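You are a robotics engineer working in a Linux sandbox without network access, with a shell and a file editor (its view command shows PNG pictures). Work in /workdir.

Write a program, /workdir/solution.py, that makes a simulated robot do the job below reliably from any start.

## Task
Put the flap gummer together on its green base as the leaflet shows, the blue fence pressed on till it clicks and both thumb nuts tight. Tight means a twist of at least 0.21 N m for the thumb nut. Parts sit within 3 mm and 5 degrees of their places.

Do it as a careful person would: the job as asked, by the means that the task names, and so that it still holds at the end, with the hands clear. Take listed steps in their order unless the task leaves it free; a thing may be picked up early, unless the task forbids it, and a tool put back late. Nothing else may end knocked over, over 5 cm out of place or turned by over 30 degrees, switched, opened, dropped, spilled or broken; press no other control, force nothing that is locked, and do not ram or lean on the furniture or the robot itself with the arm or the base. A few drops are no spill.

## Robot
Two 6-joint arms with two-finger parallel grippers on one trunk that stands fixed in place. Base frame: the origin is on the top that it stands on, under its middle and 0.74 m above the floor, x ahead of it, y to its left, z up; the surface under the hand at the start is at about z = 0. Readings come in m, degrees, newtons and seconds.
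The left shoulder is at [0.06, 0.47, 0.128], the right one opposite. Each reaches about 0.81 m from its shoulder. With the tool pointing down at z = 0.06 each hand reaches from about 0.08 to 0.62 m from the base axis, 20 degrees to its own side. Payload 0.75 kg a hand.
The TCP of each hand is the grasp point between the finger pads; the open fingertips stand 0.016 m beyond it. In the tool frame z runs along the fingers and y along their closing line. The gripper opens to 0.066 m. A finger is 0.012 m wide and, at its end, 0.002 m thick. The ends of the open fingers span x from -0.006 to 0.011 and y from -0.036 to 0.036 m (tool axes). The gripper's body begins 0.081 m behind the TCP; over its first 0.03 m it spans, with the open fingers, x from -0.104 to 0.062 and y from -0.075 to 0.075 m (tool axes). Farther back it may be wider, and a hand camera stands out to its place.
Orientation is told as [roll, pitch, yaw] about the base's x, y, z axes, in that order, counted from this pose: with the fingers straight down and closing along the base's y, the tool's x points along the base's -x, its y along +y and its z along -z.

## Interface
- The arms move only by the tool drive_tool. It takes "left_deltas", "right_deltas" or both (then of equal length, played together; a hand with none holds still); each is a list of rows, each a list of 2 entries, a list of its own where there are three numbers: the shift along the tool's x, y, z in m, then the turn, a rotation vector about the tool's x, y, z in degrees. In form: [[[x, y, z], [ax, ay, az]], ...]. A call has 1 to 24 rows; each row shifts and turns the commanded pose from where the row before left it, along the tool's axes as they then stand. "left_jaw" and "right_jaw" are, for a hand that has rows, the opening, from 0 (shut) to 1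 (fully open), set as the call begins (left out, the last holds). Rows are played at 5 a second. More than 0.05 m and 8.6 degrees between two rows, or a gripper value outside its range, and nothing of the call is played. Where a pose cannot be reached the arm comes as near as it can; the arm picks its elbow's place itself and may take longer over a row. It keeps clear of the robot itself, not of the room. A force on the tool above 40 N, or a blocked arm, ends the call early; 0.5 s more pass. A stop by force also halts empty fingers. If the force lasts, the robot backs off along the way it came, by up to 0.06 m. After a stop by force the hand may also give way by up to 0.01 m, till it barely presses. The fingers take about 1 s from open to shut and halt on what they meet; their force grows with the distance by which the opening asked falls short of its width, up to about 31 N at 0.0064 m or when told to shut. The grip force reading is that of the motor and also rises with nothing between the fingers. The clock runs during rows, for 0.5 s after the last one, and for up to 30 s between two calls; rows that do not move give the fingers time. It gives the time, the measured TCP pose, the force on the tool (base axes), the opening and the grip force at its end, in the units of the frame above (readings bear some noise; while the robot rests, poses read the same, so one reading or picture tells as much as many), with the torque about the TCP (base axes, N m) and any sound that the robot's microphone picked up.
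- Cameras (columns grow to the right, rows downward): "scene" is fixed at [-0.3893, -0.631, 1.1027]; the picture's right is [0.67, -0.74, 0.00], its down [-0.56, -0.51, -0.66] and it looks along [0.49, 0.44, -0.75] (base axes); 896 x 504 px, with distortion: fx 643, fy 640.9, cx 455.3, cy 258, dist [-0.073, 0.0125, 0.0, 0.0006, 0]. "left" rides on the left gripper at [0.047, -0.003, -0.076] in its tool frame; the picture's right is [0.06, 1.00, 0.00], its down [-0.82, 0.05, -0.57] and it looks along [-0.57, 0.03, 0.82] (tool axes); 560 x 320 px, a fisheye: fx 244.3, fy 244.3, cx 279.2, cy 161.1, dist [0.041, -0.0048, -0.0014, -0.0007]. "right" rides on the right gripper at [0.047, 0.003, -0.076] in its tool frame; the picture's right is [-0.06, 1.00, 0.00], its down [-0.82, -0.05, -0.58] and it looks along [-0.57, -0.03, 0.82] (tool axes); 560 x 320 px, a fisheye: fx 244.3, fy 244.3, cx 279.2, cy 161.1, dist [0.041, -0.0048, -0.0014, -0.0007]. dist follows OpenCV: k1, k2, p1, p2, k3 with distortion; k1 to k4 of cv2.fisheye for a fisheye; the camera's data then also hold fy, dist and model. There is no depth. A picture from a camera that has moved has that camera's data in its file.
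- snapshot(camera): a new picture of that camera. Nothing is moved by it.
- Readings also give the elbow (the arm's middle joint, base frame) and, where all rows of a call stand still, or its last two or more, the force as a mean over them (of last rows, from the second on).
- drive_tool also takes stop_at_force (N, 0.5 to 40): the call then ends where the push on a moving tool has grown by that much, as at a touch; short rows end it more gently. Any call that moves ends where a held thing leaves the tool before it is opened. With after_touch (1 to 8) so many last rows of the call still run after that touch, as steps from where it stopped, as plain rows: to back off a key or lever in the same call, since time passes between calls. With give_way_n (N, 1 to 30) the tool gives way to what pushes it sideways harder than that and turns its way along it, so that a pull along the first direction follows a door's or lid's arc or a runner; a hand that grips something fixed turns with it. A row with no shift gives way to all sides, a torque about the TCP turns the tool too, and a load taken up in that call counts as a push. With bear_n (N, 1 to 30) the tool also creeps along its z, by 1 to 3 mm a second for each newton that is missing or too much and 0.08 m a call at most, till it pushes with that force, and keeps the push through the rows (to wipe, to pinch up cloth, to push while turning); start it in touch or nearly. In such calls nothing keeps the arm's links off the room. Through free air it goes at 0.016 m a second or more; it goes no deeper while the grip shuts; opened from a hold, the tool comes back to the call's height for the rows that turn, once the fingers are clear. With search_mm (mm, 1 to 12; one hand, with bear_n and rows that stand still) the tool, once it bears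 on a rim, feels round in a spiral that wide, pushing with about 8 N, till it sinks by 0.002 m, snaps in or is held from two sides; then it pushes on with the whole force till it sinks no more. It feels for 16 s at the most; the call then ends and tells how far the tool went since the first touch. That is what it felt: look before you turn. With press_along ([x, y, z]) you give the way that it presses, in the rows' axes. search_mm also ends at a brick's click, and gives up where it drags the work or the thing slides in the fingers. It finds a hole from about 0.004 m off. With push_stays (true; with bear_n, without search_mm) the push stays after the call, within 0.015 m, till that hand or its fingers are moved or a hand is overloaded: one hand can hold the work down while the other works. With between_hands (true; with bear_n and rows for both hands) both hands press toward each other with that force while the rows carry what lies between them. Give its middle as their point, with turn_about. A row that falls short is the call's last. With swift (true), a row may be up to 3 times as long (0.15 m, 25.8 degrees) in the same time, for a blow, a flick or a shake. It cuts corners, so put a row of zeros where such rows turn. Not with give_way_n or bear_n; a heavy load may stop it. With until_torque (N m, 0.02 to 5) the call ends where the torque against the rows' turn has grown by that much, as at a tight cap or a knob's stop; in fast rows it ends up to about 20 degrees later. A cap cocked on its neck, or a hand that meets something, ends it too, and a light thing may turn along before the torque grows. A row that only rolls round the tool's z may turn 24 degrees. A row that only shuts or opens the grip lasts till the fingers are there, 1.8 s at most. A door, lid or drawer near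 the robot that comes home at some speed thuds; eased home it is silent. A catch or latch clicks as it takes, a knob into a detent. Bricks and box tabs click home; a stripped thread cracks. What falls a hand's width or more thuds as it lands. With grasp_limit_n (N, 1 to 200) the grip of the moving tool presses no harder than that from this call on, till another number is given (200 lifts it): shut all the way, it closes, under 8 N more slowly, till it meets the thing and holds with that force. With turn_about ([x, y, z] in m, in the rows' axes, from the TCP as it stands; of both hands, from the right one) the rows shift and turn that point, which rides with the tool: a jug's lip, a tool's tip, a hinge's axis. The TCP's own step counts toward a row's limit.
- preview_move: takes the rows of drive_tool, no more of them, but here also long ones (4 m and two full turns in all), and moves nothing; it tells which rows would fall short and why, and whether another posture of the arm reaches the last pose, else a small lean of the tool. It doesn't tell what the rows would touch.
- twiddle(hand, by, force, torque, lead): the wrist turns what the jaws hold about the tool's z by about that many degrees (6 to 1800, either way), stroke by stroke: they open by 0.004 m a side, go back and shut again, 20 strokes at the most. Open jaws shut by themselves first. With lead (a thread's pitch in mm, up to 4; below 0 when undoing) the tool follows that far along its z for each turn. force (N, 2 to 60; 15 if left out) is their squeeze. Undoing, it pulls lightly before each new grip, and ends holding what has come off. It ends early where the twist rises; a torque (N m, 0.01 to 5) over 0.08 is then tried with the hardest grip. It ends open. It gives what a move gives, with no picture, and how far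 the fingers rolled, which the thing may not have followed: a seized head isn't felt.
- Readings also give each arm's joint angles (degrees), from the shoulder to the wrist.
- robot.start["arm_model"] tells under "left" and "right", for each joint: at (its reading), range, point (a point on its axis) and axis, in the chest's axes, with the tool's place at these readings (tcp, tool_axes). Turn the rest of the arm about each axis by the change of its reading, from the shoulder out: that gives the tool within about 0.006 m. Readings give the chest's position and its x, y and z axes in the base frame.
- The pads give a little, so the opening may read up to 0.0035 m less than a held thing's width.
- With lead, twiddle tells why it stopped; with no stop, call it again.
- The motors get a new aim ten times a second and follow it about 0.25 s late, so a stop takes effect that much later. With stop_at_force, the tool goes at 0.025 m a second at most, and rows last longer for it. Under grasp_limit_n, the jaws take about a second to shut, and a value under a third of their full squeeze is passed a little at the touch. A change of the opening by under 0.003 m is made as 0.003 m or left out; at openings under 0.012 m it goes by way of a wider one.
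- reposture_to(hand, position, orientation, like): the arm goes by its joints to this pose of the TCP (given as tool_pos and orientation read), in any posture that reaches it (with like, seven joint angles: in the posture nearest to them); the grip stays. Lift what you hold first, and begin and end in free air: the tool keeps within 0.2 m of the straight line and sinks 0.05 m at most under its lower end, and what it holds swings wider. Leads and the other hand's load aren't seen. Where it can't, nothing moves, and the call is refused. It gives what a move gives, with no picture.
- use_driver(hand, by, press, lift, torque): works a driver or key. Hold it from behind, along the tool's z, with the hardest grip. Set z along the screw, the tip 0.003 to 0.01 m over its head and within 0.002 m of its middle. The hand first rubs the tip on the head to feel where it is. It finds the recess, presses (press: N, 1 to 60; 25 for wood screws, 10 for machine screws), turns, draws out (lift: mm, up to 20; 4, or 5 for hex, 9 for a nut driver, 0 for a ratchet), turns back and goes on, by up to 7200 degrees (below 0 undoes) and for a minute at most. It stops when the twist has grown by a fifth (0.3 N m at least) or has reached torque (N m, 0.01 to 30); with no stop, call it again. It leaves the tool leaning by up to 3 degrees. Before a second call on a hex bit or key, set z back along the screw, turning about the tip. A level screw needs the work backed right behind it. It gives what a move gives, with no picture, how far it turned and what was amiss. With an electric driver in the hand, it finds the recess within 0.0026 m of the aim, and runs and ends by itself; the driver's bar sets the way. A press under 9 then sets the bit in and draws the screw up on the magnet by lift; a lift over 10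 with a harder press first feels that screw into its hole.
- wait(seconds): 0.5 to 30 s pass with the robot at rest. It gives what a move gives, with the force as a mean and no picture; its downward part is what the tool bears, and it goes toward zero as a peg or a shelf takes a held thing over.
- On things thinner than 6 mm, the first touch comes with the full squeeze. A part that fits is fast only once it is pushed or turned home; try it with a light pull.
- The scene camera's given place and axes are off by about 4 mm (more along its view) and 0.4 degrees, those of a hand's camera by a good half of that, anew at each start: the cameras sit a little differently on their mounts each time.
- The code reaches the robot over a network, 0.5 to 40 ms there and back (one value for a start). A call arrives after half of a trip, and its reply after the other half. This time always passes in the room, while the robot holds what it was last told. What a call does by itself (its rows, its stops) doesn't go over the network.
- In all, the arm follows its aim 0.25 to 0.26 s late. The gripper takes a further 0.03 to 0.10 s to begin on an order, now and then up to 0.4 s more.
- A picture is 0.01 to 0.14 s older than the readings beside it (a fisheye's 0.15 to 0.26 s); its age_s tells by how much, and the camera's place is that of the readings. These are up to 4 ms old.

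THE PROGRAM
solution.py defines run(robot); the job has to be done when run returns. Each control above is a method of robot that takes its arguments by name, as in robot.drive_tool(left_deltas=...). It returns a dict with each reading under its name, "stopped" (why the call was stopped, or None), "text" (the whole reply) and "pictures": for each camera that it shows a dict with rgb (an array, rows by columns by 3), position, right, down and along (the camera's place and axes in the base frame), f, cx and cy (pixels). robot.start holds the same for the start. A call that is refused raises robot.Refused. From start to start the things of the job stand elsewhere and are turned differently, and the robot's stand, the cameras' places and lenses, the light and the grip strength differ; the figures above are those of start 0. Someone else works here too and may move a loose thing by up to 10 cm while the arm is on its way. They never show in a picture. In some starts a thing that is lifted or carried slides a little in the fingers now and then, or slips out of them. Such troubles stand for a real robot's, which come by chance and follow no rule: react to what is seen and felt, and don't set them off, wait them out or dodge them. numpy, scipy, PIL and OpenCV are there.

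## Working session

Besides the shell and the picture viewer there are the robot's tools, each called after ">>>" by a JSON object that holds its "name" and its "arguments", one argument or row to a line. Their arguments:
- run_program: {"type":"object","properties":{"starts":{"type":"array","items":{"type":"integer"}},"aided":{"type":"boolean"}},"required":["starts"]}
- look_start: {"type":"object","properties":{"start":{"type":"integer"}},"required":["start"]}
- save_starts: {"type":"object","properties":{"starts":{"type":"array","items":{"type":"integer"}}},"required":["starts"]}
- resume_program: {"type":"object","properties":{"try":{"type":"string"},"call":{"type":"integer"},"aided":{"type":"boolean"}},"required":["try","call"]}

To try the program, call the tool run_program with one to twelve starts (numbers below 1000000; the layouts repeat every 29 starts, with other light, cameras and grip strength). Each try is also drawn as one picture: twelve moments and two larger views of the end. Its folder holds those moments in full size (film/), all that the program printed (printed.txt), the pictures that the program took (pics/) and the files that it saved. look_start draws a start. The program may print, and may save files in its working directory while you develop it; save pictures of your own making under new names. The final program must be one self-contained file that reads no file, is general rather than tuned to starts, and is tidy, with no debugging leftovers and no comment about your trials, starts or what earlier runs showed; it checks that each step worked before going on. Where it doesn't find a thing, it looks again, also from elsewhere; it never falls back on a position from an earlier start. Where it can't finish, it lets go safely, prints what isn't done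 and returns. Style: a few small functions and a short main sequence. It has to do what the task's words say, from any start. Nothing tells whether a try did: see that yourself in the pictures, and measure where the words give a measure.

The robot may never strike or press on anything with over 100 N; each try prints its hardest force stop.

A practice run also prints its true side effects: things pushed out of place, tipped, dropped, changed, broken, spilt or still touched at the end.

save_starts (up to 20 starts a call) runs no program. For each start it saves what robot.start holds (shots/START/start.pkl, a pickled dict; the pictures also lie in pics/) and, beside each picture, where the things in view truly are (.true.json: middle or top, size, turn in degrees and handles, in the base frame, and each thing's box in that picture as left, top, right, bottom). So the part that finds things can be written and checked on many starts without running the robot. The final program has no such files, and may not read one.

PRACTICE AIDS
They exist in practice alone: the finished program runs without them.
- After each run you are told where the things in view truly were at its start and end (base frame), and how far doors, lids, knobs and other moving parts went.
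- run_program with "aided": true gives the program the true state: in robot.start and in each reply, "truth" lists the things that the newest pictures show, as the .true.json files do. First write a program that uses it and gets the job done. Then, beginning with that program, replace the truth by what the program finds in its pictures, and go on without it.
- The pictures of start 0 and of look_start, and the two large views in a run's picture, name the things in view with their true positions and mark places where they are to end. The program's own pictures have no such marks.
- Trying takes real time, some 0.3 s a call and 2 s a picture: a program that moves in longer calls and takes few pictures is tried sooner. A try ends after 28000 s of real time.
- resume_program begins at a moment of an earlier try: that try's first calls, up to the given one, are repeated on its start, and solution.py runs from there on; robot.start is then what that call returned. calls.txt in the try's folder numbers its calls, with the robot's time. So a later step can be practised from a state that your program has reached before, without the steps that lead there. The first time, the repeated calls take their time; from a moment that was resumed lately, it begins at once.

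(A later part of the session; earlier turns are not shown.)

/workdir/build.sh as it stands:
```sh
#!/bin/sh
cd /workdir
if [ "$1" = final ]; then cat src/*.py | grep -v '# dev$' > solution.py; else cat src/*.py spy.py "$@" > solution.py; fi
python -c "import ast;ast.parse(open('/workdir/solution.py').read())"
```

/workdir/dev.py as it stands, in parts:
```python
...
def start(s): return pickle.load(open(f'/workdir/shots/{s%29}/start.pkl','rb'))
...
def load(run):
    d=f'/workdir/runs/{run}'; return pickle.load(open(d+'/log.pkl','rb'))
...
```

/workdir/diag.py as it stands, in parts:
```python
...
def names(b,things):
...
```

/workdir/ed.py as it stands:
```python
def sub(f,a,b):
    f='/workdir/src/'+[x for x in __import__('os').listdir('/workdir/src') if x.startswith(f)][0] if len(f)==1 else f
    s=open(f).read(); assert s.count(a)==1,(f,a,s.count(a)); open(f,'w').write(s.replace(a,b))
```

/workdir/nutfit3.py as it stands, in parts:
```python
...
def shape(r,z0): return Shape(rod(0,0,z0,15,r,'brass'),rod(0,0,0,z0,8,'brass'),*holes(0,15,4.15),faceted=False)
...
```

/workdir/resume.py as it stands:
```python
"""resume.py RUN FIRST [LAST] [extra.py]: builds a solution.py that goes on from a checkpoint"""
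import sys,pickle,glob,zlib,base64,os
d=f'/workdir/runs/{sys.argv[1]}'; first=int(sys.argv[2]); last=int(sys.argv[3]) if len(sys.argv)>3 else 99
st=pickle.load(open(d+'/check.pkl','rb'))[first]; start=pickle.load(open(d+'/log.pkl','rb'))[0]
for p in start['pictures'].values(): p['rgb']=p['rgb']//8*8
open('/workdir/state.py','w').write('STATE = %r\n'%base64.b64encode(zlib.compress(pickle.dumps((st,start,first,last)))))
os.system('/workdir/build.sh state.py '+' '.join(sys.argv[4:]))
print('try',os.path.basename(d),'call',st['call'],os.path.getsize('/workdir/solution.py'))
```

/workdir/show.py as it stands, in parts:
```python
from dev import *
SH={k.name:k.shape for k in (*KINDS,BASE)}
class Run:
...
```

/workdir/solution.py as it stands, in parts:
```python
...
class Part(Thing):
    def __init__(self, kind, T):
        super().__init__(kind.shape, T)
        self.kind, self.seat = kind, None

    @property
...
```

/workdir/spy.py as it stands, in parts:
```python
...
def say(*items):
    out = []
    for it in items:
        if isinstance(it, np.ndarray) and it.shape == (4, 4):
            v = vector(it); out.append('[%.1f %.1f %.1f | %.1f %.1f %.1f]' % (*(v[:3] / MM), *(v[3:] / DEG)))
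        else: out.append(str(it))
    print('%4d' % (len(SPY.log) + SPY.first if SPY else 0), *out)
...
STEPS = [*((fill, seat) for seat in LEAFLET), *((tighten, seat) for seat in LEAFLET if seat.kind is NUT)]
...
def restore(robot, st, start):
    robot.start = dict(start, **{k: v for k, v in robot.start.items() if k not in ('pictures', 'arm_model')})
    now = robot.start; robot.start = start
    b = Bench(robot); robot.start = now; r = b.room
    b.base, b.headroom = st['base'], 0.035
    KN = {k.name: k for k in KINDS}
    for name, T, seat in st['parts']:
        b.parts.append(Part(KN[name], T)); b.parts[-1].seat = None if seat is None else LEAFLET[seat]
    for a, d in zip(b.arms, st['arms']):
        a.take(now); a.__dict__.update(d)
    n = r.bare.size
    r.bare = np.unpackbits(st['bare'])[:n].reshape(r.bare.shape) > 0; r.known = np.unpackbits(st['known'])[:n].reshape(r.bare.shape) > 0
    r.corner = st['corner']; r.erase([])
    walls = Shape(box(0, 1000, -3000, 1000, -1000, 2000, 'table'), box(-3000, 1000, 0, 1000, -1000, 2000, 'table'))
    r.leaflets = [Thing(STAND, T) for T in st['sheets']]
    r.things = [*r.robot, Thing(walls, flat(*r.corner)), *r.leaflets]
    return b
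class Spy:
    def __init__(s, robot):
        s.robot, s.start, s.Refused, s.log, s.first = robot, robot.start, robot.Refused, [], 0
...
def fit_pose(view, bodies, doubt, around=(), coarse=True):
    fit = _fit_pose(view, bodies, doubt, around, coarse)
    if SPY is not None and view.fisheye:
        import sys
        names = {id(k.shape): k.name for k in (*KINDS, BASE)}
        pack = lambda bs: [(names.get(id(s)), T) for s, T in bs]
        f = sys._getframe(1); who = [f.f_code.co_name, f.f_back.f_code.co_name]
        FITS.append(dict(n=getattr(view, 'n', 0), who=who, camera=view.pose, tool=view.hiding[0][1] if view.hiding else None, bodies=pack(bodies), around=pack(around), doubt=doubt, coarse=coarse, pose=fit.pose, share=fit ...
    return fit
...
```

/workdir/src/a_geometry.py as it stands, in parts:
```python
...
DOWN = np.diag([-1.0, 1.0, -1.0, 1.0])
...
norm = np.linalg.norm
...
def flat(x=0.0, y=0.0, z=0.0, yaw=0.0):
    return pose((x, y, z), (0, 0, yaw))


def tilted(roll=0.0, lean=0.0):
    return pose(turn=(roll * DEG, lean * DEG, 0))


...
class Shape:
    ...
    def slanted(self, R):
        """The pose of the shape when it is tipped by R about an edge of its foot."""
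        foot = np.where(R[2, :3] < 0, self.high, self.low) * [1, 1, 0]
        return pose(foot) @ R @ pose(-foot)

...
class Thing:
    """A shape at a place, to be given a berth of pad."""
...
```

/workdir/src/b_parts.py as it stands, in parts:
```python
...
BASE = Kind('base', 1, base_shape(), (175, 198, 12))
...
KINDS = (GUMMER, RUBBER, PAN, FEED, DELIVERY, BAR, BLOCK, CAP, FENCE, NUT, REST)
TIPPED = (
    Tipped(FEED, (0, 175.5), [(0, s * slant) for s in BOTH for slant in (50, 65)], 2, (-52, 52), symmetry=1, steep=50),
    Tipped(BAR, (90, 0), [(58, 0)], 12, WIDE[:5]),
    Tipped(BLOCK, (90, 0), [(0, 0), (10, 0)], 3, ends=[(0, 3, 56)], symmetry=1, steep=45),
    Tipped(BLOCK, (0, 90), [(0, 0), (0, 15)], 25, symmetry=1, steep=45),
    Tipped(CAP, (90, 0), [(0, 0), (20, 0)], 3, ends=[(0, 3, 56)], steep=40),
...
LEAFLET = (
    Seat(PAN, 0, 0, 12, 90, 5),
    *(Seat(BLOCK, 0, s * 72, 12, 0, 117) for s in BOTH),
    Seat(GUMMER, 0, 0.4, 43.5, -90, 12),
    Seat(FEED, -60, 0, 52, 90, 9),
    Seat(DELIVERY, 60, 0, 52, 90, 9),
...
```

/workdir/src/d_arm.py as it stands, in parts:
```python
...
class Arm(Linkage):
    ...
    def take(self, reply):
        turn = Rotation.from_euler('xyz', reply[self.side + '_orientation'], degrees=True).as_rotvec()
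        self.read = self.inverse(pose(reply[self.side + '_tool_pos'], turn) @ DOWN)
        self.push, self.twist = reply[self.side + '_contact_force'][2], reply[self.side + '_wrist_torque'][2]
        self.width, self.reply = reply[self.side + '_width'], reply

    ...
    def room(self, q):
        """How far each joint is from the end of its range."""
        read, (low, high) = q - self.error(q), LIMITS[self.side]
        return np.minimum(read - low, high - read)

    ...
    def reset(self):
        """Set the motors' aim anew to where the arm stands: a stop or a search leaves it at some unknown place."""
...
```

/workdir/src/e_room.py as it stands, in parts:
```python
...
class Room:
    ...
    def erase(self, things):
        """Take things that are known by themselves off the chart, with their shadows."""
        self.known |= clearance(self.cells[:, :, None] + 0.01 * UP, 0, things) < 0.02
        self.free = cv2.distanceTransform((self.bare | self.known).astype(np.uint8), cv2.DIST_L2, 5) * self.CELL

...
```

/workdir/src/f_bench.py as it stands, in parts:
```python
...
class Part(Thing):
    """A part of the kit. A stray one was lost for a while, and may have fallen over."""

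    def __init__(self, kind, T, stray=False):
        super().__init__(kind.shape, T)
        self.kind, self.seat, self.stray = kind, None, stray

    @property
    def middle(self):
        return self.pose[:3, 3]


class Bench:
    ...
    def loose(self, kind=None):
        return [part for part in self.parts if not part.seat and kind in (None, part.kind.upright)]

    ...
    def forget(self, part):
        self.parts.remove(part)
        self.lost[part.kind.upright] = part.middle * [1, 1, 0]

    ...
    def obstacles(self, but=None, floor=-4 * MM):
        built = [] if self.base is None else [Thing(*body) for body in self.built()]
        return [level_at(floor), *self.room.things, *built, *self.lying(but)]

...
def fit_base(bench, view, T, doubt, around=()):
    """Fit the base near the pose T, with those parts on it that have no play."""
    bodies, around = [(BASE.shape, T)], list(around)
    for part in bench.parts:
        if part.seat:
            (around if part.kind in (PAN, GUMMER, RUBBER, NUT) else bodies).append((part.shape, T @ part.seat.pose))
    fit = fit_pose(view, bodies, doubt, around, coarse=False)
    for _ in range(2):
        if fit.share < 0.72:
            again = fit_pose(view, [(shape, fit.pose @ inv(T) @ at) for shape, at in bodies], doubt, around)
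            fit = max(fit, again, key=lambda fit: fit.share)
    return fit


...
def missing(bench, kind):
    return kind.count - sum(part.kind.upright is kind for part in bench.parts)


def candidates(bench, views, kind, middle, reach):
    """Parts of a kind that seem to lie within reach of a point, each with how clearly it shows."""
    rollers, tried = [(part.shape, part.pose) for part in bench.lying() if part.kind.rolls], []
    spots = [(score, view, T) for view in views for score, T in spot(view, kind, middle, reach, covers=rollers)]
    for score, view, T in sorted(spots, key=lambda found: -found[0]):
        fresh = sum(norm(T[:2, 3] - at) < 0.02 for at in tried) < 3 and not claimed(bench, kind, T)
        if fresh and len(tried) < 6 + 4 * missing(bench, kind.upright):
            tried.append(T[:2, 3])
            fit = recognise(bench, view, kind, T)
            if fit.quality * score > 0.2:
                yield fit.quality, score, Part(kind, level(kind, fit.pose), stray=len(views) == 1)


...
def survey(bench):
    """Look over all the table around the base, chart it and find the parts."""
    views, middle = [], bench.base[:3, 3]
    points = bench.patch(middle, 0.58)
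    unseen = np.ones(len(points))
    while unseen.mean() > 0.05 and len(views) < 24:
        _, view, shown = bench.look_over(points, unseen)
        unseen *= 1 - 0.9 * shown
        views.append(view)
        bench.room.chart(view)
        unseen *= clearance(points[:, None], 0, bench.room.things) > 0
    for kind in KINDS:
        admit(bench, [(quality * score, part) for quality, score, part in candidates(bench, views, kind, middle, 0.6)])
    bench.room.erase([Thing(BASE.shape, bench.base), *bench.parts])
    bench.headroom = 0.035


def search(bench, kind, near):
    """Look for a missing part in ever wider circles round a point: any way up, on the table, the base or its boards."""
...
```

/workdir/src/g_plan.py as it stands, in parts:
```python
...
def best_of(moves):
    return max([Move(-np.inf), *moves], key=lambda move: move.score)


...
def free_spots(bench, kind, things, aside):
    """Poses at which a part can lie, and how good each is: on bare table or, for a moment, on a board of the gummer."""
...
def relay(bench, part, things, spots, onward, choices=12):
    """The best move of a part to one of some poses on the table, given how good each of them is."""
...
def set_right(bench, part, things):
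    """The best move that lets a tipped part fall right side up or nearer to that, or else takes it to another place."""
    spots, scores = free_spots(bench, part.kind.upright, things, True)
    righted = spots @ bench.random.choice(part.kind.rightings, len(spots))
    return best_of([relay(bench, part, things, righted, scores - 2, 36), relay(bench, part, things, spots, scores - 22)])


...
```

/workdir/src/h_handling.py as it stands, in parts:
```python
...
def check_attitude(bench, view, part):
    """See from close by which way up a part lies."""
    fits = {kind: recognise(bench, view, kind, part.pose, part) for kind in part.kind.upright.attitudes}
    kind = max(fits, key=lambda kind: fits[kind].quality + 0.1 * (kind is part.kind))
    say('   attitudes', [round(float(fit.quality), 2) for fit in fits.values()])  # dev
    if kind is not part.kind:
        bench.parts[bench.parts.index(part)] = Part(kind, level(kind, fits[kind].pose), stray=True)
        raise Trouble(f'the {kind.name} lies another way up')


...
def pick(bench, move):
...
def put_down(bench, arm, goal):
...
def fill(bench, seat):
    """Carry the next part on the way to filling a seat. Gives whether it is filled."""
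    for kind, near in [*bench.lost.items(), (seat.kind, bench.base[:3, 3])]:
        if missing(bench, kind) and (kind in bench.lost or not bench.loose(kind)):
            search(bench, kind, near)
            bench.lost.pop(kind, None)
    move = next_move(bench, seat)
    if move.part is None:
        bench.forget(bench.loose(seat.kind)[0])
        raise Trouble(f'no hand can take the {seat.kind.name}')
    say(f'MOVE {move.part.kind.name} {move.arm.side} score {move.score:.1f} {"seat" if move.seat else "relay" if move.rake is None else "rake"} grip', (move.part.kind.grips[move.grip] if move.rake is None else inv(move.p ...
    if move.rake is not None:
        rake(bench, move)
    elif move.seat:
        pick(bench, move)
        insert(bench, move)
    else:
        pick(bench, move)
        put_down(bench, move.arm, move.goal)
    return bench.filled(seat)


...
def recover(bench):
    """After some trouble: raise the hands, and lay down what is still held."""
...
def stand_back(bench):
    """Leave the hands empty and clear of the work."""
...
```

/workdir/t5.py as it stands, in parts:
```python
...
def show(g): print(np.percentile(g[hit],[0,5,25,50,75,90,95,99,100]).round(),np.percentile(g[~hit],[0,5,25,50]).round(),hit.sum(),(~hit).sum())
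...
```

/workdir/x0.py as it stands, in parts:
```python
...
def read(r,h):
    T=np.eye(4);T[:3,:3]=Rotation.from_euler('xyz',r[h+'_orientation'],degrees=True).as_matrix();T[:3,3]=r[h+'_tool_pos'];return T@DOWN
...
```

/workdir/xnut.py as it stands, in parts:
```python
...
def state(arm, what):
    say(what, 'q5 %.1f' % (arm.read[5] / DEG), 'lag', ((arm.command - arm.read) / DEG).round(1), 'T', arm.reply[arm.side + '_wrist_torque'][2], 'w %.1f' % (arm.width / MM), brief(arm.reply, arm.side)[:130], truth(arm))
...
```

```bash
cd /workdir && python - <<'E'
from ed import sub
sub('f', """    def __init__(self, kind, T, stray=False):
        super().__init__(kind.shape, T)
        self.kind, self.seat, self.stray = kind, None, stray
""", """    def __init__(self, kind, T):
        super().__init__(kind.shape, T)
        self.kind, self.seat, self.stray = kind, None, True
""")
sub('f', """A stray one was lost for a while, and may have fallen over.""", """Unless it was found at the start it is a stray one, which may have fallen over.""")
sub('f', """, stray=len(views) == 1)""", """)""")
sub('h', """, stray=True)""", """)""")
sub('f', """    bench.room.erase([Thing(BASE.shape, bench.base), *bench.parts])
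""", """    for part in bench.parts:
        part.stray = False
    bench.room.erase([Thing(BASE.shape, bench.base), *bench.parts])
""")
sub('/workdir/spy.py', """b.parts[-1].seat = None if seat is None else LEAFLET[seat]""", """b.parts[-1].seat = None if seat is None else LEAFLET[seat]; b.parts[-1].stray = False""")
sub('/workdir/spy.py', """names = {id(k.shape): k.name for k in (*KINDS, BASE)}""", """names = {id(k.shape): k.name for k in (*KINDS, BASE)}; names.update({id(k.shape): 'tipped%d' % i for i, k in enumerate(TIPPED)})""")
sub('/workdir/show.py', """SH={k.name:k.shape for k in (*KINDS,BASE)}""", """SH={k.name:k.shape for k in (*KINDS,BASE)}; SH.update({'tipped%d'%i:k.shape for i,k in enumerate(TIPPED)})""")
sub('h', """say(f'MOVE {move.part.kind.name} {move.arm.side}""", """say(f'MOVE {move.part.kind.name}{"*" * (move.part.kind in TIPPED)} {move.arm.side}""")
E
cat > afterslip.py <<'E'
"""afterslip.py RUN STEP CALL X Y [LAST]: goes on just after a slip"""
import sys,pickle,zlib,base64,os
run,first,call,x,y=sys.argv[1],int(sys.argv[2]),int(sys.argv[3]),float(sys.argv[4]),float(sys.argv[5]); last=int(sys.argv[6]) if len(sys.argv)>6 else first+1
d=f'/workdir/runs/{run}'
st=pickle.load(open(d+'/check.pkl','rb'))[first]; start=pickle.load(open(d+'/log.pkl','rb'))[0]; st['call']=call
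for p in start['pictures'].values(): p['rgb']=p['rgb']//8*8
open('/workdir/state.py','w').write('STATE = %r\n'%base64.b64encode(zlib.compress(pickle.dumps((st,start,first,last))))+f'''
_resumed = resumed
def resumed(bench, first, last):
    for a in bench.arms: a.take(bench.robot.start); a.reset()
    part = min(bench.loose(STEPS[first][1].kind), key=lambda p: norm(p.middle[:2] - {eval(os.environ.get('FROM','[0,0]'))}))
    part.pose = flat({x}, {y}); bench.forget(part); recover(bench)
    _resumed(bench, first, last)
''')
os.system('/workdir/build.sh state.py'); print('try',run,'call',call)
E
python afterslip.py 043_start89 4 237 0.245 0.216
```

```text
try 043_start89 call 237
```

>>> {"name": "resume_program", "arguments": {
  "try": "043_start89",
  "call": 237,
  "aided": true
}}

```text
start 89: the program ran to its end; ended at 439 s after 73 calls; force stops 0; side effects: none; picture: runs/044_start89/film.png
truly, at the start (base frame, m): paste pan middle [0.418, 0.527, 0.011], turned 76.0 degrees; bearing block middle [0.1, 0.014, 0.018], turned -91.0 degrees; bearing block middle [0.15, 0.229, 0.018], turned 144.0 degrees; bearing block middle [0.168, -0.04, 0.018], turned -118.0 degrees; bearing block middle [0.412, -0.092, 0.018], turned 88.0 degrees; gumming roller middle [0.65, 0.426, 0.019], turned 49.0 degrees; rubber roller middle [0.263, 0.367, 0.018], turned -153.0 degrees; feed board middle [0.343, 0.667, 0.01], turned 22.0 degrees; delivery board middle [0.517, 0.565, 0.005], turned -96.0 degrees; bearing cap middle [0.484, -0.065, 0.008], turned -18.0 degrees; bearing cap middle [0.257, -0.007, 0.008], turned -99.0 degrees; tie bar middle [0.449, 0.299, 0.005], turned -107.0 degrees; paper fence middle [0.236, 0.072, 0.008], turned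 4.0 degrees; thumb nut middle [0.154, 0.088, 0.008], turned -11.0 degrees; thumb nut middle [0.454, 0.067, 0.008], turned -129.0 degrees; roller rest middle [0.282, 0.485, 0.018], turned -90.0 degrees
truly, at the end (base frame, m): paste pan middle [0.312, 0.2, 0.023], turned 90.0 degrees; bearing block middle [0.1, 0.014, 0.018], turned -91.0 degrees; bearing block middle [0.312, 0.273, 0.03], turned -90.0 degrees; bearing block middle [0.312, 0.128, 0.03], turned 90.0 degrees; bearing block middle [0.412, -0.092, 0.018], turned 88.0 degrees; gumming roller middle [0.312, 0.192, 0.044], turned -90.0 degrees; rubber roller middle [0.263, 0.367, 0.018], turned -153.0 degrees; feed board middle [0.252, 0.199, 0.062], turned -90.0 degrees; delivery board middle [0.517, 0.565, 0.005], turned -96.0 degrees; bearing cap middle [0.484, -0.065, 0.008], turned -18.0 degrees; bearing cap middle [0.257, -0.007, 0.008], turned -99.0 degrees; tie bar middle [0.449, 0.299, 0.005], turned -107.0 degrees; paper fence middle [0.236, 0.072, 0.008], turned 4.0 degrees; thumb nut middle [0.154, 0.088, 0.008], turned -11.0 degrees; thumb nut middle [0.454, 0.067, 0.008], turned -129.0 degrees; letter a block middle [0.383, -0.42, 0.012], turned -88.0 degrees
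-0.3 1.4 0.7 | -0.3 -0.0 -0.1]
 289    width 46.9 [-0.5 0.0 1.6 | 0.0 -0.0 0.0]
 291    held 0.95 272 [-1.0 0.2 1.9 | -0.1 -0.1 -0.1]
 294    held 0.93 266 [-1.1 0.2 1.8 | -0.1 -0.2 -0.1]
 294    base 0.88 289 [-0.8 -0.3 0.1 | -0.1 0.6 -0.2]
 294   over entry [-1.8 -1.6 27.8 | -0.5 0.6 -0.1]
 296    held 0.77 215 [-1.1 0.2 1.7 | -0.2 -0.1 -0.1]
 296    base 0.81 287 [-0.7 0.3 0.3 | 0.0 0.2 -0.1]
 296   over entry [-2.4 -0.4 4.0 | -0.3 0.5 -0.1]
 296       trim [ 0.    0.    0.    0.21  0.41 -0.16] [ 1.6 -0.   0.6  0.1]
 297       trim [0.   0.   0.   0.18 0.03 0.06] [ 0.4 -0.6  0.1 -0.1]
 298   dipped [0.2 -0.1 -6.5 | 0.6 -1.2 0.2] F [-1.1, 1.9, 0.9] 
 299    lowered -1 [-0.9 -0.5 -0.7 | -0.1 0.2 -0.1] F [2.0, -3.3, 0.2] 
 300    lowered -4 [-1.1 -0.5 -1.6 | -0.1 0.4 -0.0] F [-1.0, -0.3, 9.4] 
 302    opened [-0.9 0.4 -0.0 | -0.2 -0.2 0.0] 0.0
 305    base 0.81 397 [-1.1 0.1 0.6 | -0.1 0.6 -0.2]
 305   check base 0.81 part 0.93 0.81 256 [-0.9 -0.1 -1.4 | -0.4 -0.3 -0.2]
                                                                                                                                                                                                                                                                                                                                                                                                                                                                                                                                                                                                                                                                                                                                                                                                                                                                                                                                                                                                                                                                                                                                                                                                                                                                                                                                                                                                                                                                       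                                                                                     cpu 9 calls 73
```

```bash
cd /workdir && cut -c1-200 runs/044_start89/printed.txt | head -50
```

```text
 245 MOVE feed board* left score -8.5 relay grip [-60.1 0.0 16.4 | -52.6 -0.0 172.1] from [144.9 250.3 0.0 | 0.0 0.0 124.6] to [69.4 -86.4 75.3 | -19.9 118.2 11.6]
 248    attitudes [0.0, 0.0]
 249    follow 0.95 0.88 169 [-1.2 2.2 -7.8 | -0.2 0.6 0.1]
 251    follow 0.90 0.75 159 [-0.2 0.0 -0.9 | -0.3 0.2 -0.1]
 253    follow 0.80 0.79 145 [0.1 -0.3 -0.4 | -0.4 0.5 -0.1]
 253       trim [ 0.    0.    0.   -0.15 -0.52  0.15] [ 0.2 -1.6 -1.   0. ]
 254       trim [ 0.    0.    0.   -0.11 -0.53  0.19] [ 0.4 -1.5 -1.  -0.1]
 255       trim [ 0.    0.    0.   -0.1  -0.5   0.17] [ 0.4 -1.5 -1.  -0.1]
 256       trim [ 0.    0.    0.   -0.1  -0.45  0.36] [ 0.3 -1.3 -0.9 -0.2]
 257       trim [ 0.    0.    0.   -0.08 -0.43  0.35] [ 0.3 -1.2 -0.8 -0.2]
 261    grasp miss [-2.5 0.3 7.1 | 0.1 -0.9 0.4]
 262    width 46.9 [-2.4 0.0 6.9 | 0.0 -1.1 0.0]
 264    held 0.90 144 [-2.3 0.2 7.5 | 0.1 -1.1 -0.3]
 267    held 0.35 56 [-1.8 -0.1 6.6 | 0.0 -0.1 -0.0]
 267    held WIDE 0.84 128 [3.5 0.0 11.5 | 0.3 4.2 -0.5]
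 269    lowered -2 [2.9 0.7 1.9 | -0.1 0.0 0.4] F [-2.8, 7.4, 3.2] 
 270    lowered -5 [3.4 -2.6 2.3 | -0.6 0.2 -0.2] F [1.4, 1.0, 5.0] 
 272    opened [0.2 0.1 0.0 | -0.1 0.1 0.2] 0.0
 277 MOVE feed board left score -2.4 seat grip [-6.2 0.0 17.7 | -31.3 -0.0 177.3] from [131.3 -67.4 0.0 | -0.0 -0.0 -159.6] to [254.1 200.4 52.0 | 0.0 0.0 89.7]
 280    attitudes [0.74, 0.0]
 281    follow 0.80 0.92 230 [0.6 0.8 -1.1 | -0.2 0.3 -0.0]
 283    follow 0.86 0.88 239 [0.5 -0.2 0.9 | -0.3 -0.4 -0.2]
 285    follow 0.79 0.85 231 [0.1 -0.3 -0.6 | -0.3 -0.5 0.1]
 285       trim [ 0.    0.    0.   -0.08  0.46  0.04] [-0.8  1.4  0.1 -0.2]
 286       trim [ 0.    0.    0.   -0.15 -0.05 -0.15] [-0.4 -0.3  0.2  0.2]
 288    grasp miss [-0.3 1.4 0.7 | -0.3 -0.0 -0.1]
 289    width 46.9 [-0.5 0.0 1.6 | 0.0 -0.0 0.0]
 291    held 0.95 272 [-1.0 0.2 1.9 | -0.1 -0.1 -0.1]
 294    held 0.93 266 [-1.1 0.2 1.8 | -0.1 -0.2 -0.1]
 294    base 0.88 289 [-0.8 -0.3 0.1 | -0.1 0.6 -0.2]
 294   over entry [-1.8 -1.6 27.8 | -0.5 0.6 -0.1]
 296    held 0.77 215 [-1.1 0.2 1.7 | -0.2 -0.1 -0.1]
 296    base 0.81 287 [-0.7 0.3 0.3 | 0.0 0.2 -0.1]
 296   over entry [-2.4 -0.4 4.0 | -0.3 0.5 -0.1]
 296       trim [ 0.    0.    0.    0.21  0.41 -0.16] [ 1.6 -0.   0.6  0.1]
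 297       trim [0.   0.   0.   0.18 0.03 0.06] [ 0.4 -0.6  0.1 -0.1]
 298   dipped [0.2 -0.1 -6.5 | 0.6 -1.2 0.2] F [-1.1, 1.9, 0.9] 
 299    lowered -1 [-0.9 -0.5 -0.7 | -0.1 0.2 -0.1] F [2.0, -3.3, 0.2] 
 300    lowered -4 [-1.1 -0.5 -1.6 | -0.1 0.4 -0.0] F [-1.0, -0.3, 9.4] 
 302    opened [-0.9 0.4 -0.0 | -0.2 -0.2 0.0] 0.0
 305    base 0.81 397 [-1.1 0.1 0.6 | -0.1 0.6 -0.2]
 305   check base 0.81 part 0.93 0.81 256 [-0.9 -0.1 -1.4 | -0.4 -0.3 -0.2]
                                                                                                                                                                                                        
```

View /workdir/runs/044_start89/film.png

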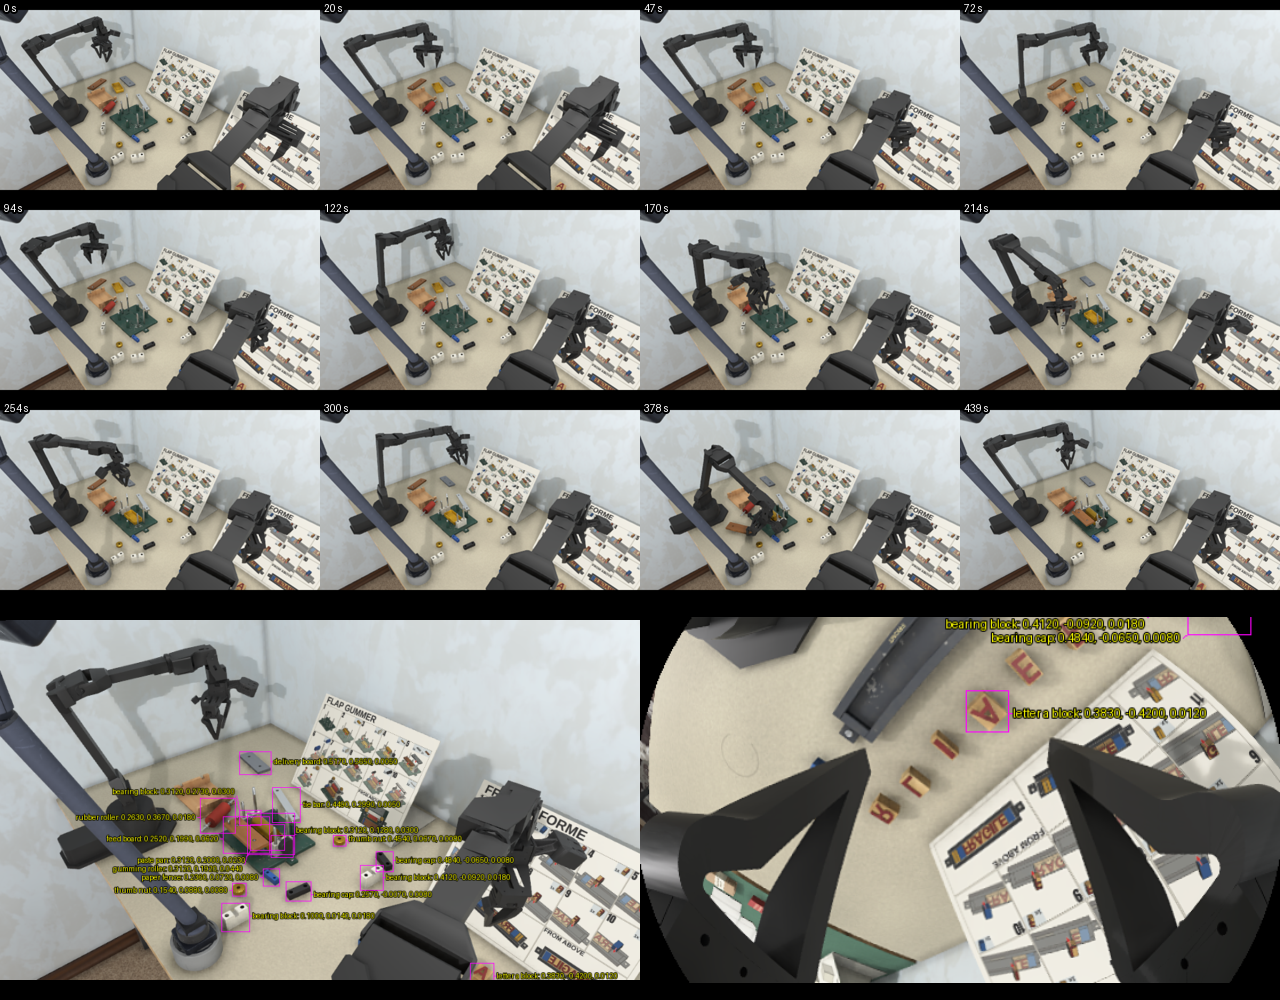

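```bash
cd /workdir && python - <<'E'
from ed import sub
sub('b', """        places = [(x, depth, 0, 0, width) for x in along] + [(x, low, 90, 0, span) for x, low, span in ends]
        places += [(x, 0.5, 0, roll, width) for x in along for roll in (-7.5, -4, 4, 7.5) if face[0] > 120]
""", """        places = [(x, low, 0, 0, width) for x, low in np.broadcast(along, depth)]
        places += [(x, low - 1.5, 0, roll, width) for x, low, *_ in places for roll in (-7.5, -4, 4, 7.5) if face[0] > 120]
        places += [(x, low, 90, 0, span) for x, low, span in ends]
""")
sub('b', """in (50, 65)], 2, (-52, 52),""", """in (50, 65)], (10, 2), (-52, 52),""")
E
cat > tip.py <<'E'
import os
TIPS = %s
_resumed = resumed
def resumed(bench, first, last):
    for name, turn in TIPS:
        kind = {k.name: k for k in KINDS}[name]
        for _ in range(3):
            try:
                moves = []
                for part in [p for p in bench.loose(kind) if p.kind is kind and not p.stray][:2]:
                    things = bench.obstacles(part)
                    spots, scores = free_spots(bench, kind, things, True)
                    moves.append(relay(bench, part, things, spots @ kind.shape.slanted(tilted(*turn)), scores, 200))
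                move = best_of(moves)
                say('TIP', name, turn, move.score)
                pick(bench, move); put_down(bench, move.arm, move.goal)
                bench.forget(move.part); search(bench, kind, bench.lost.pop(kind))
                say('FOUND', [(p.kind.name, kind.attitudes.index(p.kind)) for p in bench.loose(kind)], bench.parts[-1].pose, [(t['centre'], t['tilt']) for t in bench.arms[0].reply.get('truth', []) + bench.arms[1].reply.get('truth', []) if t['name'] == name and t['tilt']])
                for _ in range(4):
                    part = bench.parts[-1]
                    if part.kind is kind and part.kind.upright is kind: break
                    try:
                        if missing(bench, kind): search(bench, kind, bench.lost.pop(kind)); say('FOUND', kind.attitudes.index(bench.parts[-1].kind), bench.parts[-1].pose); continue
                        move = set_right(bench, part, bench.obstacles(part))
                        say('MOVE right it', move.arm.side, move.score, part.kind.grips[move.grip] @ DOWN, move.goal)
                        pick(bench, move); put_down(bench, move.arm, move.goal)
                        search(bench, kind, bench.lost.pop(kind)); say('FOUND', kind.attitudes.index(bench.parts[-1].kind), bench.parts[-1].pose)
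                    except Trouble as t:
                        say(t); recover(bench)
                break
            except Trouble as t:
                say(t); recover(bench)
    stand_back(bench)
E
mk() { python - "$1" <<'E'
import sys
open('/workdir/tip_x.py','w').write(open('/workdir/tip.py').read().replace('%s',sys.argv[1],1))
E
}
mk "[('bearing block',(65,0)),('bearing block',(0,75)),('bearing cap',(70,0)),('paper fence',(65,0)),('tie bar',(88,0))]"
python resume.py 043_start89 1 2 tip_x.py
```

```text
try 043_start89 call 125 763388
```

>>> {"name": "resume_program", "arguments": {
  "try": "043_start89",
  "call": 125,
  "aided": true
}}

```text
start 89: the program ran to its end; ended at 464 s after 187 calls; force stops 0; side effects: none; picture: runs/045_start89/film.png
truly, at the start (base frame, m): paste pan middle [0.418, 0.527, 0.011], turned 76.0 degrees; bearing block middle [0.1, 0.014, 0.018], turned -91.0 degrees; bearing block middle [0.15, 0.229, 0.018], turned 144.0 degrees; bearing block middle [0.168, -0.04, 0.018], turned -118.0 degrees; bearing block middle [0.412, -0.092, 0.018], turned 88.0 degrees; gumming roller middle [0.65, 0.426, 0.019], turned 49.0 degrees; rubber roller middle [0.263, 0.367, 0.018], turned -153.0 degrees; feed board middle [0.343, 0.667, 0.01], turned 22.0 degrees; delivery board middle [0.517, 0.565, 0.005], turned -96.0 degrees; bearing cap middle [0.484, -0.065, 0.008], turned -18.0 degrees; bearing cap middle [0.257, -0.007, 0.008], turned -99.0 degrees; tie bar middle [0.449, 0.299, 0.005], turned -107.0 degrees; paper fence middle [0.236, 0.072, 0.008], turned 4.0 degrees; thumb nut middle [0.154, 0.088, 0.008], turned -11.0 degrees; thumb nut middle [0.454, 0.067, 0.008], turned -129.0 degrees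; roller rest middle [0.282, 0.485, 0.018], turned -90.0 degrees
truly, at the end (base frame, m): paste pan middle [0.312, 0.2, 0.023], turned 90.0 degrees; bearing block middle [0.1, 0.014, 0.018], turned -91.0 degrees; bearing block middle [0.375, -0.002, 0.018], turned 166.0 degrees; bearing block middle [0.16, -0.062, 0.018], turned -81.0 degrees; bearing block middle [0.412, -0.092, 0.018], turned 88.0 degrees; gumming roller middle [0.65, 0.426, 0.019], turned 49.0 degrees; rubber roller middle [0.263, 0.367, 0.018], turned -153.0 degrees; feed board middle [0.343, 0.667, 0.01], turned 22.0 degrees; delivery board middle [0.517, 0.565, 0.005], turned -96.0 degrees; bearing cap middle [0.484, -0.065, 0.008], turned -18.0 degrees; bearing cap middle [0.416, 0.578, 0.008], turned 176.0 degrees; tie bar middle [0.449, 0.299, 0.005], turned -107.0 degrees; paper fence middle [0.236, 0.072, 0.008], turned 4.0 degrees; thumb nut middle [0.154, 0.088, 0.008], turned -11.0 degrees; thumb nut middle [0.454, 0.067, 0.008], turned -129.0 degrees; letter a block middle [0.383, -0.42, 0.012], turned -88.0 degrees
.2 [-0.1 0.0 -0.4 | 0.0 0.1 -0.0]
 298    held 0.68 159 [-0.5 0.1 -0.1 | 0.1 0.1 -0.1]
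 302    held 0.05 12 [-0.9 -0.3 0.0 | 0.1 0.1 -0.0]
 302    held WIDE 1.00 226 [0.8 0.2 5.0 | 0.0 -6.2 -0.0]
 304    lowered -1 [-0.3 2.0 0.4 | 0.3 0.1 0.3] F [-0.1, -0.6, 1.9] 
 305    lowered -4 [0.1 1.6 -0.9 | -0.0 -0.3 0.1] F [0.5, 0.7, 6.7] 
 307    opened [0.5 -0.0 -0.0 | -0.0 0.1 -0.0] 0.1
 312 FOUND 0 [421.7 574.5 -0.0 | 0.0 0.0 86.0]
 312 TIP paper fence (65, 0) -inf
Traceback (most recent call last):
  File "solution.py", line 1984, in run
    resumed(restore(SPY, st, start), first, last)
    ~~~~~~~^^^^^^^^^^^^^^^^^^^^^^^^^^^^^^^^^^^^^^
  File "solution.py", line 2012, in resumed
    pick(bench, move); put_down(bench, move.arm, move.goal)
    ~~~~^^^^^^^^^^^^^
  File "solution.py", line 1537, in pick
    arm, part, kind = move.arm, move.part, move.part.kind
                                           ^^^^^^^^^^^^^^
AttributeError: 'NoneType' object has no attribute 'kind'

                                                                                                                                                                                                                                                                                                                                                                                                                                                                                                                                                                                                                                                                                                                                                                                                                                                                                                                                                                                                                                                                                                                                                                                                                                                                                                                                                                                                                                                                                                                                                            cpu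 35 calls 187
```

```bash
cd /workdir && grep -v trim runs/045_start89/printed.txt | cut -c1-200 | head -90
```

```text
 125 TIP bearing block (65, 0) -2.21301775147929
 129    follow 0.79 0.77 190 [-2.9 -0.8 0.5 | 0.0 -0.1 -0.0]
 131    follow 0.73 0.74 233 [-0.1 -0.2 0.1 | 0.3 -0.1 0.2]
 133    follow 0.70 0.72 247 [-0.3 0.4 -0.3 | 0.2 -0.1 0.1]
 135    grasp miss [0.9 0.3 0.1 | -0.4 0.9 0.3]
 136    width 55.3 [0.6 -0.0 -0.0 | 0.0 0.8 -0.0]
 138    held 0.49 166 [1.3 0.1 -0.1 | -0.0 0.5 0.2]
 141    held 0.08 27 [1.1 0.0 -0.3 | -0.0 0.6 -0.0]
 143    lowered -1 [-0.9 2.7 0.3 | 0.5 -0.1 0.3] F [-1.1, 5.4, 11.8] 
 145    opened [0.8 -0.1 0.2 | 0.1 0.3 0.1] 0.0
 150 FOUND [('bearing block', 0), ('bearing block', 0), ('bearing block', 0), ('bearing block', 1)] [86.0 135.5 0.7 | 0.0 0.0 117.6] [([0.082, 0.132, 0.009], 90)]
 150 MOVE right it left -4.053254437869823 [-0.0 -5.4 19.7 | 37.5 -37.5 84.2] [385.2 -5.8 18.0 | -67.2 -52.4 62.4]
 153    attitudes [0.0, 0.89, 0.0]
 154    follow 0.93 0.92 105 [0.6 3.2 -0.3 | 0.1 -0.3 -1.0]
 156    follow 0.87 0.44 305 [-0.6 0.6 -0.2 | 0.2 -0.6 0.2]
 158    follow 0.82 0.30 304 [-0.1 -0.2 -0.0 | 0.3 -0.4 -0.1]
 160    grasp miss [0.2 0.9 0.5 | -0.1 -0.5 0.1]
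 161    width 55.3 [-0.0 0.0 0.2 | 0.0 -0.4 0.0]
 163    held 0.88 289 [-0.2 0.3 0.1 | 0.2 -0.7 -0.3]
 166    held 0.74 250 [-0.4 0.3 0.2 | 0.1 -0.8 -0.3]
 168    lowered -1 [-0.1 1.0 0.1 | 0.1 -0.2 0.2] F [-0.5, -0.9, 2.0] 
 169    lowered -4 [0.6 2.9 -0.1 | 0.0 -0.4 0.2] F [-0.1, -0.9, 1.8] 
 170    lowered -6 [0.2 2.9 -0.5 | 0.0 -0.1 0.0] F [-1.6, 1.4, 3.4] 
 171    lowered -8 [-1.2 2.5 -1.9 | -0.6 0.2 0.4] F [-0.8, 1.1, 6.2] 
 173    opened [-1.2 0.4 -0.1 | 0.0 -0.4 -0.3] 0.0
 178 FOUND 0 [374.2 -1.8 0.0 | 0.0 0.0 75.2]
 178 TIP bearing block (0, 75) -1.0
 183    follow 0.85 0.80 142 [-0.0 3.4 0.9 | -0.2 0.0 -0.1]
 185    follow 0.90 0.74 190 [0.1 0.5 -0.2 | 0.0 0.1 0.0]
 187    follow 0.70 0.42 182 [0.2 -0.0 0.2 | -0.3 0.2 0.0]
 188    grasp miss [1.2 0.1 0.3 | -0.3 0.4 0.0]
 189    width 17.3 [1.1 0.0 -0.5 | 0.0 0.3 0.0]
 191    held 0.41 103 [1.5 -0.2 -0.7 | 0.0 -0.4 -0.1]
 195    held 0.61 147 [1.3 -0.1 -0.7 | 0.0 -0.1 -0.1]
 197    lowered -1 [1.3 -0.5 -0.6 | -0.1 -0.1 -0.2] F [-0.1, 0.3, 3.8] 
 198    lowered -4 [1.3 0.1 -0.6 | 0.1 0.2 0.0] F [-3.3, -4.0, 5.2] 
 200    opened [0.6 0.1 -0.1 | -0.0 0.2 0.0] 0.2
 205 FOUND [('bearing block', 0), ('bearing block', 0), ('bearing block', 0), ('bearing block', 2)] [169.4 -82.3 0.1 | 0.0 0.0 166.8] [([0.169, -0.083, 0.028], 90)]
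 205 MOVE right it right -22.05325443786982 [-5.4 0.0 41.7 | 0.0 -48.0 0.0] [276.2 -62.5 0.0 | 0.0 0.0 172.4]
 208    attitudes [0.0, 0.0, 0.87]
 209    follow 0.98 0.77 97 [1.5 0.7 -0.6 | 0.0 -0.1 0.5]
 211    follow 0.85 0.24 160 [-0.3 0.0 0.1 | 0.6 -0.1 0.1]
 213    follow 0.71 0.08 171 [1.0 -0.3 -0.1 | 0.3 -0.7 -0.0]
 215    grasp miss [-0.2 -0.9 0.1 | 0.2 0.3 0.2]
 216    width 16.8 [-0.7 0.0 -1.1 | 0.0 0.6 0.0]
 218    held 0.68 145 [-0.7 -0.1 -2.2 | -0.1 0.4 0.0]
 221    held 0.61 137 [-0.7 -0.0 -2.1 | 0.0 0.2 -0.0]
 223    lowered -1 [-1.2 0.0 -1.6 | 0.2 0.1 0.0] F [0.7, 0.1, 1.9] 
 224    lowered -4 [-0.5 -0.3 -2.0 | -0.1 0.2 -0.2] F [6.0, 5.5, -2.4] 
 225    lowered -6 [-0.5 -0.5 -2.1 | -0.2 0.1 0.0] F [-4.7, -4.8, 5.2] 
 227    opened [0.3 -0.2 -0.1 | -0.0 0.1 0.0] 0.0
 232 FOUND 2 [279.9 -62.0 0.7 | 0.0 0.0 -6.8]
 232 MOVE right it right -2.0532544378698225 [5.4 0.0 41.7 | 73.2 0.0 164.4] [137.5 -65.9 17.6 | -104.5 -9.3 -136.2]
 235    attitudes [0.0, 0.0, 0.86]
 236    follow 0.98 0.78 96 [-3.4 -0.8 -1.8 | 0.0 0.1 -0.4]
 238    follow 0.79 0.20 185 [0.2 -0.0 0.5 | -0.7 0.2 0.1]
 240    follow 0.74 0.09 237 [0.1 0.6 -0.2 | -0.6 0.3 -0.2]
 242    grasp miss [0.1 0.1 1.4 | -0.2 -0.1 0.2]
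 243    width 16.8 [-1.1 -0.0 -0.9 | 0.0 0.3 -0.0]
 245    held 0.49 176 [-1.0 -0.1 -1.3 | 0.1 -0.3 -0.1]
 248    held 0.56 164 [-1.2 -0.2 -0.5 | 0.0 0.2 -0.2]
 250    lowered -1 [-0.5 -0.7 -1.4 | -0.1 -0.0 -0.0] F [0.8, 0.4, 1.0] 
 251    lowered -4 [-0.6 -0.7 -1.3 | -0.2 -0.2 0.1] F [-1.9, -1.6, 6.4] 
 253    opened [0.0 0.0 -0.1 | 0.0 -0.0 0.0] 0.0
 258 FOUND 0 [161.9 -60.6 0.9 | 0.0 0.0 9.1]
 258 TIP bearing cap (70, 0) -3.698161923132192
 263    follow 0.74 0.92 130 [2.4 2.0 -0.7 | -0.1 0.1 0.1]
 265    follow 0.72 0.93 161 [-0.2 -0.3 -0.6 | -0.3 0.1 0.1]
 267    follow 0.68 0.91 178 [-0.1 0.1 -0.1 | -0.6 -0.0 -0.0]
 270    grasp miss [-0.6 -0.2 -0.1 | -0.3 -0.3 0.3]
 271    width 55.3 [-0.5 -0.0 -0.0 | 0.0 -0.3 -0.0]
 273    held 0.76 177 [-2.3 0.1 2.2 | -0.1 2.2 0.2]
 276    held 0.36 84 [-2.1 -0.0 2.3 | -0.0 2.3 0.1]
 278    lowered -1 [-0.2 -1.2 0.2 | 0.0 -0.2 -0.2] F [-1.5, 3.2, 5.3] 
 280    opened [0.1 -0.2 -0.1 | 0.0 -0.0 -0.0] 0.1
 285 FOUND [('bearing cap', 0), ('bearing cap', 1)] [79.1 148.0 0.0 | 0.0 0.0 95.3] [([0.078, 0.146, 0.009], 90)]
 285 MOVE right it left -4.005917159763314 [-0.0 -4.3 20.3 | 32.1 -32.1 85.8] [434.7 573.1 7.5 | -55.9 -51.7 73.8]
 288    attitudes [0.0, 0.8]
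 289    follow 0.97 0.68 146 [0.9 0.4 -0.1 | -0.6 -0.2 -0.3]
 291    follow 0.91 0.50 224 [-0.3 -0.0 0.2 | -0.3 -0.5 -0.2]
 293    follow 0.78 0.38 202 [-0.3 0.4 0.1 | -0.1 -0.4 0.5]
 295    grasp miss [-0.0 0.0 -0.1 | -0.2 -0.2 -0.1]
 296    width 55.2 [-0.1 0.0 -0.4 | 0.0 0.1 -0.0]
 298    held 0.68 159 [-0.5 0.1 -0.1 | 0.1 0.1 -0.1]
 302    held 0.05 12 [-0.9 -0.3 0.0 | 0.1 0.1 -0.0]
 302    held WIDE 1.00 226 [0.8 0.2 5.0 | 0.0 -6.2 -0.0]
 304    lowered -1 [-0.3 2.0 0.4 | 0.3 0.1 0.3] F [-0.1, -0.6, 1.9] 
 305    lowered -4 [0.1 1.6 -0.9 | -0.0 -0.3 0.1] F [0.5, 0.7, 6.7] 
 307    opened [0.5 -0.0 -0.0 | -0.0 0.1 -0.0] 0.1
 312 FOUND 0 [421.7 574.5 -0.0 | 0.0 0.0 86.0]
```

```bash
cd /workdir && cat > mktip.sh <<'E'
#!/bin/sh
python - "$3" <<'F'
import sys
open('/workdir/tip_x.py','w').write(open('/workdir/tip.py').read().replace('%s',sys.argv[1],1))
F
python resume.py $1 $2 $2 tip_x.py
E
chmod +x mktip.sh; sed -i 's/                say(.TIP., name, turn, move.score)/&\n                if not move.part: break/' tip.py; ./mktip.sh 043_start93 1 "[('paper fence',(65,0)),('tie bar',(88,0)),('tie bar',(72,0)),('feed board',(0,115))]"
```

```text
try 043_start93 call 116 768937
```

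>>> {"name": "resume_program", "arguments": {
  "try": "043_start93",
  "call": 116,
  "aided": true
}}

```text
start 93: the program ran to its end; ended at 253 s after 55 calls; force stops 0; side effects: none; picture: runs/046_start93/film.png
truly, at the start (base frame, m): paste pan middle [0.466, 0.201, 0.011], turned 39.0 degrees; bearing block middle [0.244, 0.216, 0.018], turned -85.0 degrees; bearing block middle [0.136, -0.049, 0.018], turned 79.0 degrees; bearing block middle [0.099, 0.026, 0.018], turned 13.0 degrees; bearing block middle [0.409, -0.224, 0.018], turned -174.0 degrees; gumming roller middle [0.077, 0.237, 0.019], turned -57.0 degrees; rubber roller middle [0.483, 0.45, 0.028], turned -103.0 degrees; feed board middle [0.359, 0.525, 0.01], turned -37.0 degrees; delivery board middle [0.494, 0.408, 0.005], turned -92.0 degrees; bearing cap middle [0.477, -0.095, 0.008], turned 124.0 degrees; bearing cap middle [0.354, -0.272, 0.008], turned -147.0 degrees; tie bar middle [0.593, 0.396, 0.005], turned 74.0 degrees; paper fence middle [0.339, -0.172, 0.008], turned 29.0 degrees; thumb nut middle [0.068, -0.186, 0.008], turned 93.0 degrees; thumb nut middle [0.468, 0.026, 0.008], turned -73.0 degrees; roller rest middle [0.282, 0.335, 0.018], turned -90.0 degrees
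truly, at the end (base frame, m): paste pan middle [0.312, 0.05, 0.023], turned 90.0 degrees; bearing block middle [0.244, 0.216, 0.018], turned -85.0 degrees; bearing block middle [0.136, -0.049, 0.018], turned 79.0 degrees; bearing block middle [0.099, 0.026, 0.018], turned 13.0 degrees; bearing block middle [0.409, -0.224, 0.018], turned -174.0 degrees; gumming roller middle [0.077, 0.237, 0.019], turned -57.0 degrees; rubber roller middle [0.483, 0.45, 0.028], turned -103.0 degrees; feed board middle [0.359, 0.525, 0.01], turned -37.0 degrees; delivery board middle [0.494, 0.408, 0.005], turned -92.0 degrees; bearing cap middle [0.477, -0.095, 0.008], turned 124.0 degrees; bearing cap middle [0.354, -0.272, 0.008], turned -147.0 degrees; tie bar middle [0.593, 0.396, 0.005], turned 74.0 degrees; paper fence middle [0.23, -0.127, 0.008], turned -38.0 degrees; thumb nut middle [0.068, -0.186, 0.008], turned 93.0 degrees; thumb nut middle [0.468, 0.026, 0.008], turned -73.0 degrees; letter g block middle [0.377, -0.375, 0.012], turned -83.0 degrees
17159763314 [-0.0 -4.3 19.3 | 32.1 -32.1 85.8] [224.3 -118.0 7.7 | -39.7 81.2 -105.8]
 144    attitudes [0.0, 0.89]
 145    follow 0.98 0.85 120 [1.1 1.9 0.8 | -0.4 -0.0 -0.9]
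 147    follow 0.96 0.69 192 [0.0 -0.2 0.0 | -0.3 -0.2 -0.5]
 149    follow 0.88 0.56 197 [0.1 -0.2 0.3 | -0.4 -0.3 -0.1]
 149       trim [ 0.    0.    0.   -0.18 -0.39  0.35] [ 1.2  0.1 -0.9 -0.3]
 150       trim [0.   0.   0.   0.15 0.09 0.03] [-0.3  0.3  0.4 -0.1]
 150    grasp miss [0.2 0.3 1.1 | 0.0 -0.8 0.1]
 151    width 43.6 [-0.2 0.0 1.2 | 0.0 -0.9 -0.0]
 153    held 0.97 174 [-0.7 -0.1 1.7 | 0.1 -0.5 -0.0]
 157    held 0.99 181 [-0.8 -0.1 1.9 | 0.1 -0.4 -0.0]
 159    lowered -1 [1.5 1.0 -0.4 | 0.1 -0.1 -0.1] F [0.3, 0.4, 1.5] 
 160    lowered -4 [0.8 1.8 -0.4 | -0.2 -0.3 -0.1] F [-3.1, -3.9, 5.3] 
 162    opened [-0.6 -0.7 -0.1 | 0.1 -0.2 -0.1] 0.1
 167 FOUND 0 [233.9 -125.1 0.0 | 0.0 0.0 52.8]
 167 TIP tie bar (88, 0) -inf
 167 TIP tie bar (72, 0) -inf
 167 TIP feed board (0, 115) -inf
                                                                                                                                                                                                                                                                                                                                                                                                                                                                                                                                                                                                                                                                                                                                                                                                                                                                                                                                                                                                                                                                                                                                                                                                                                                                                                                                                                                                                                                                                                                                                            cpu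 12 calls 55
```

```bash
cd /workdir && python afterslip.py 043_start92 12 594 0.463 0.22
```

```text
try 043_start92 call 594
```

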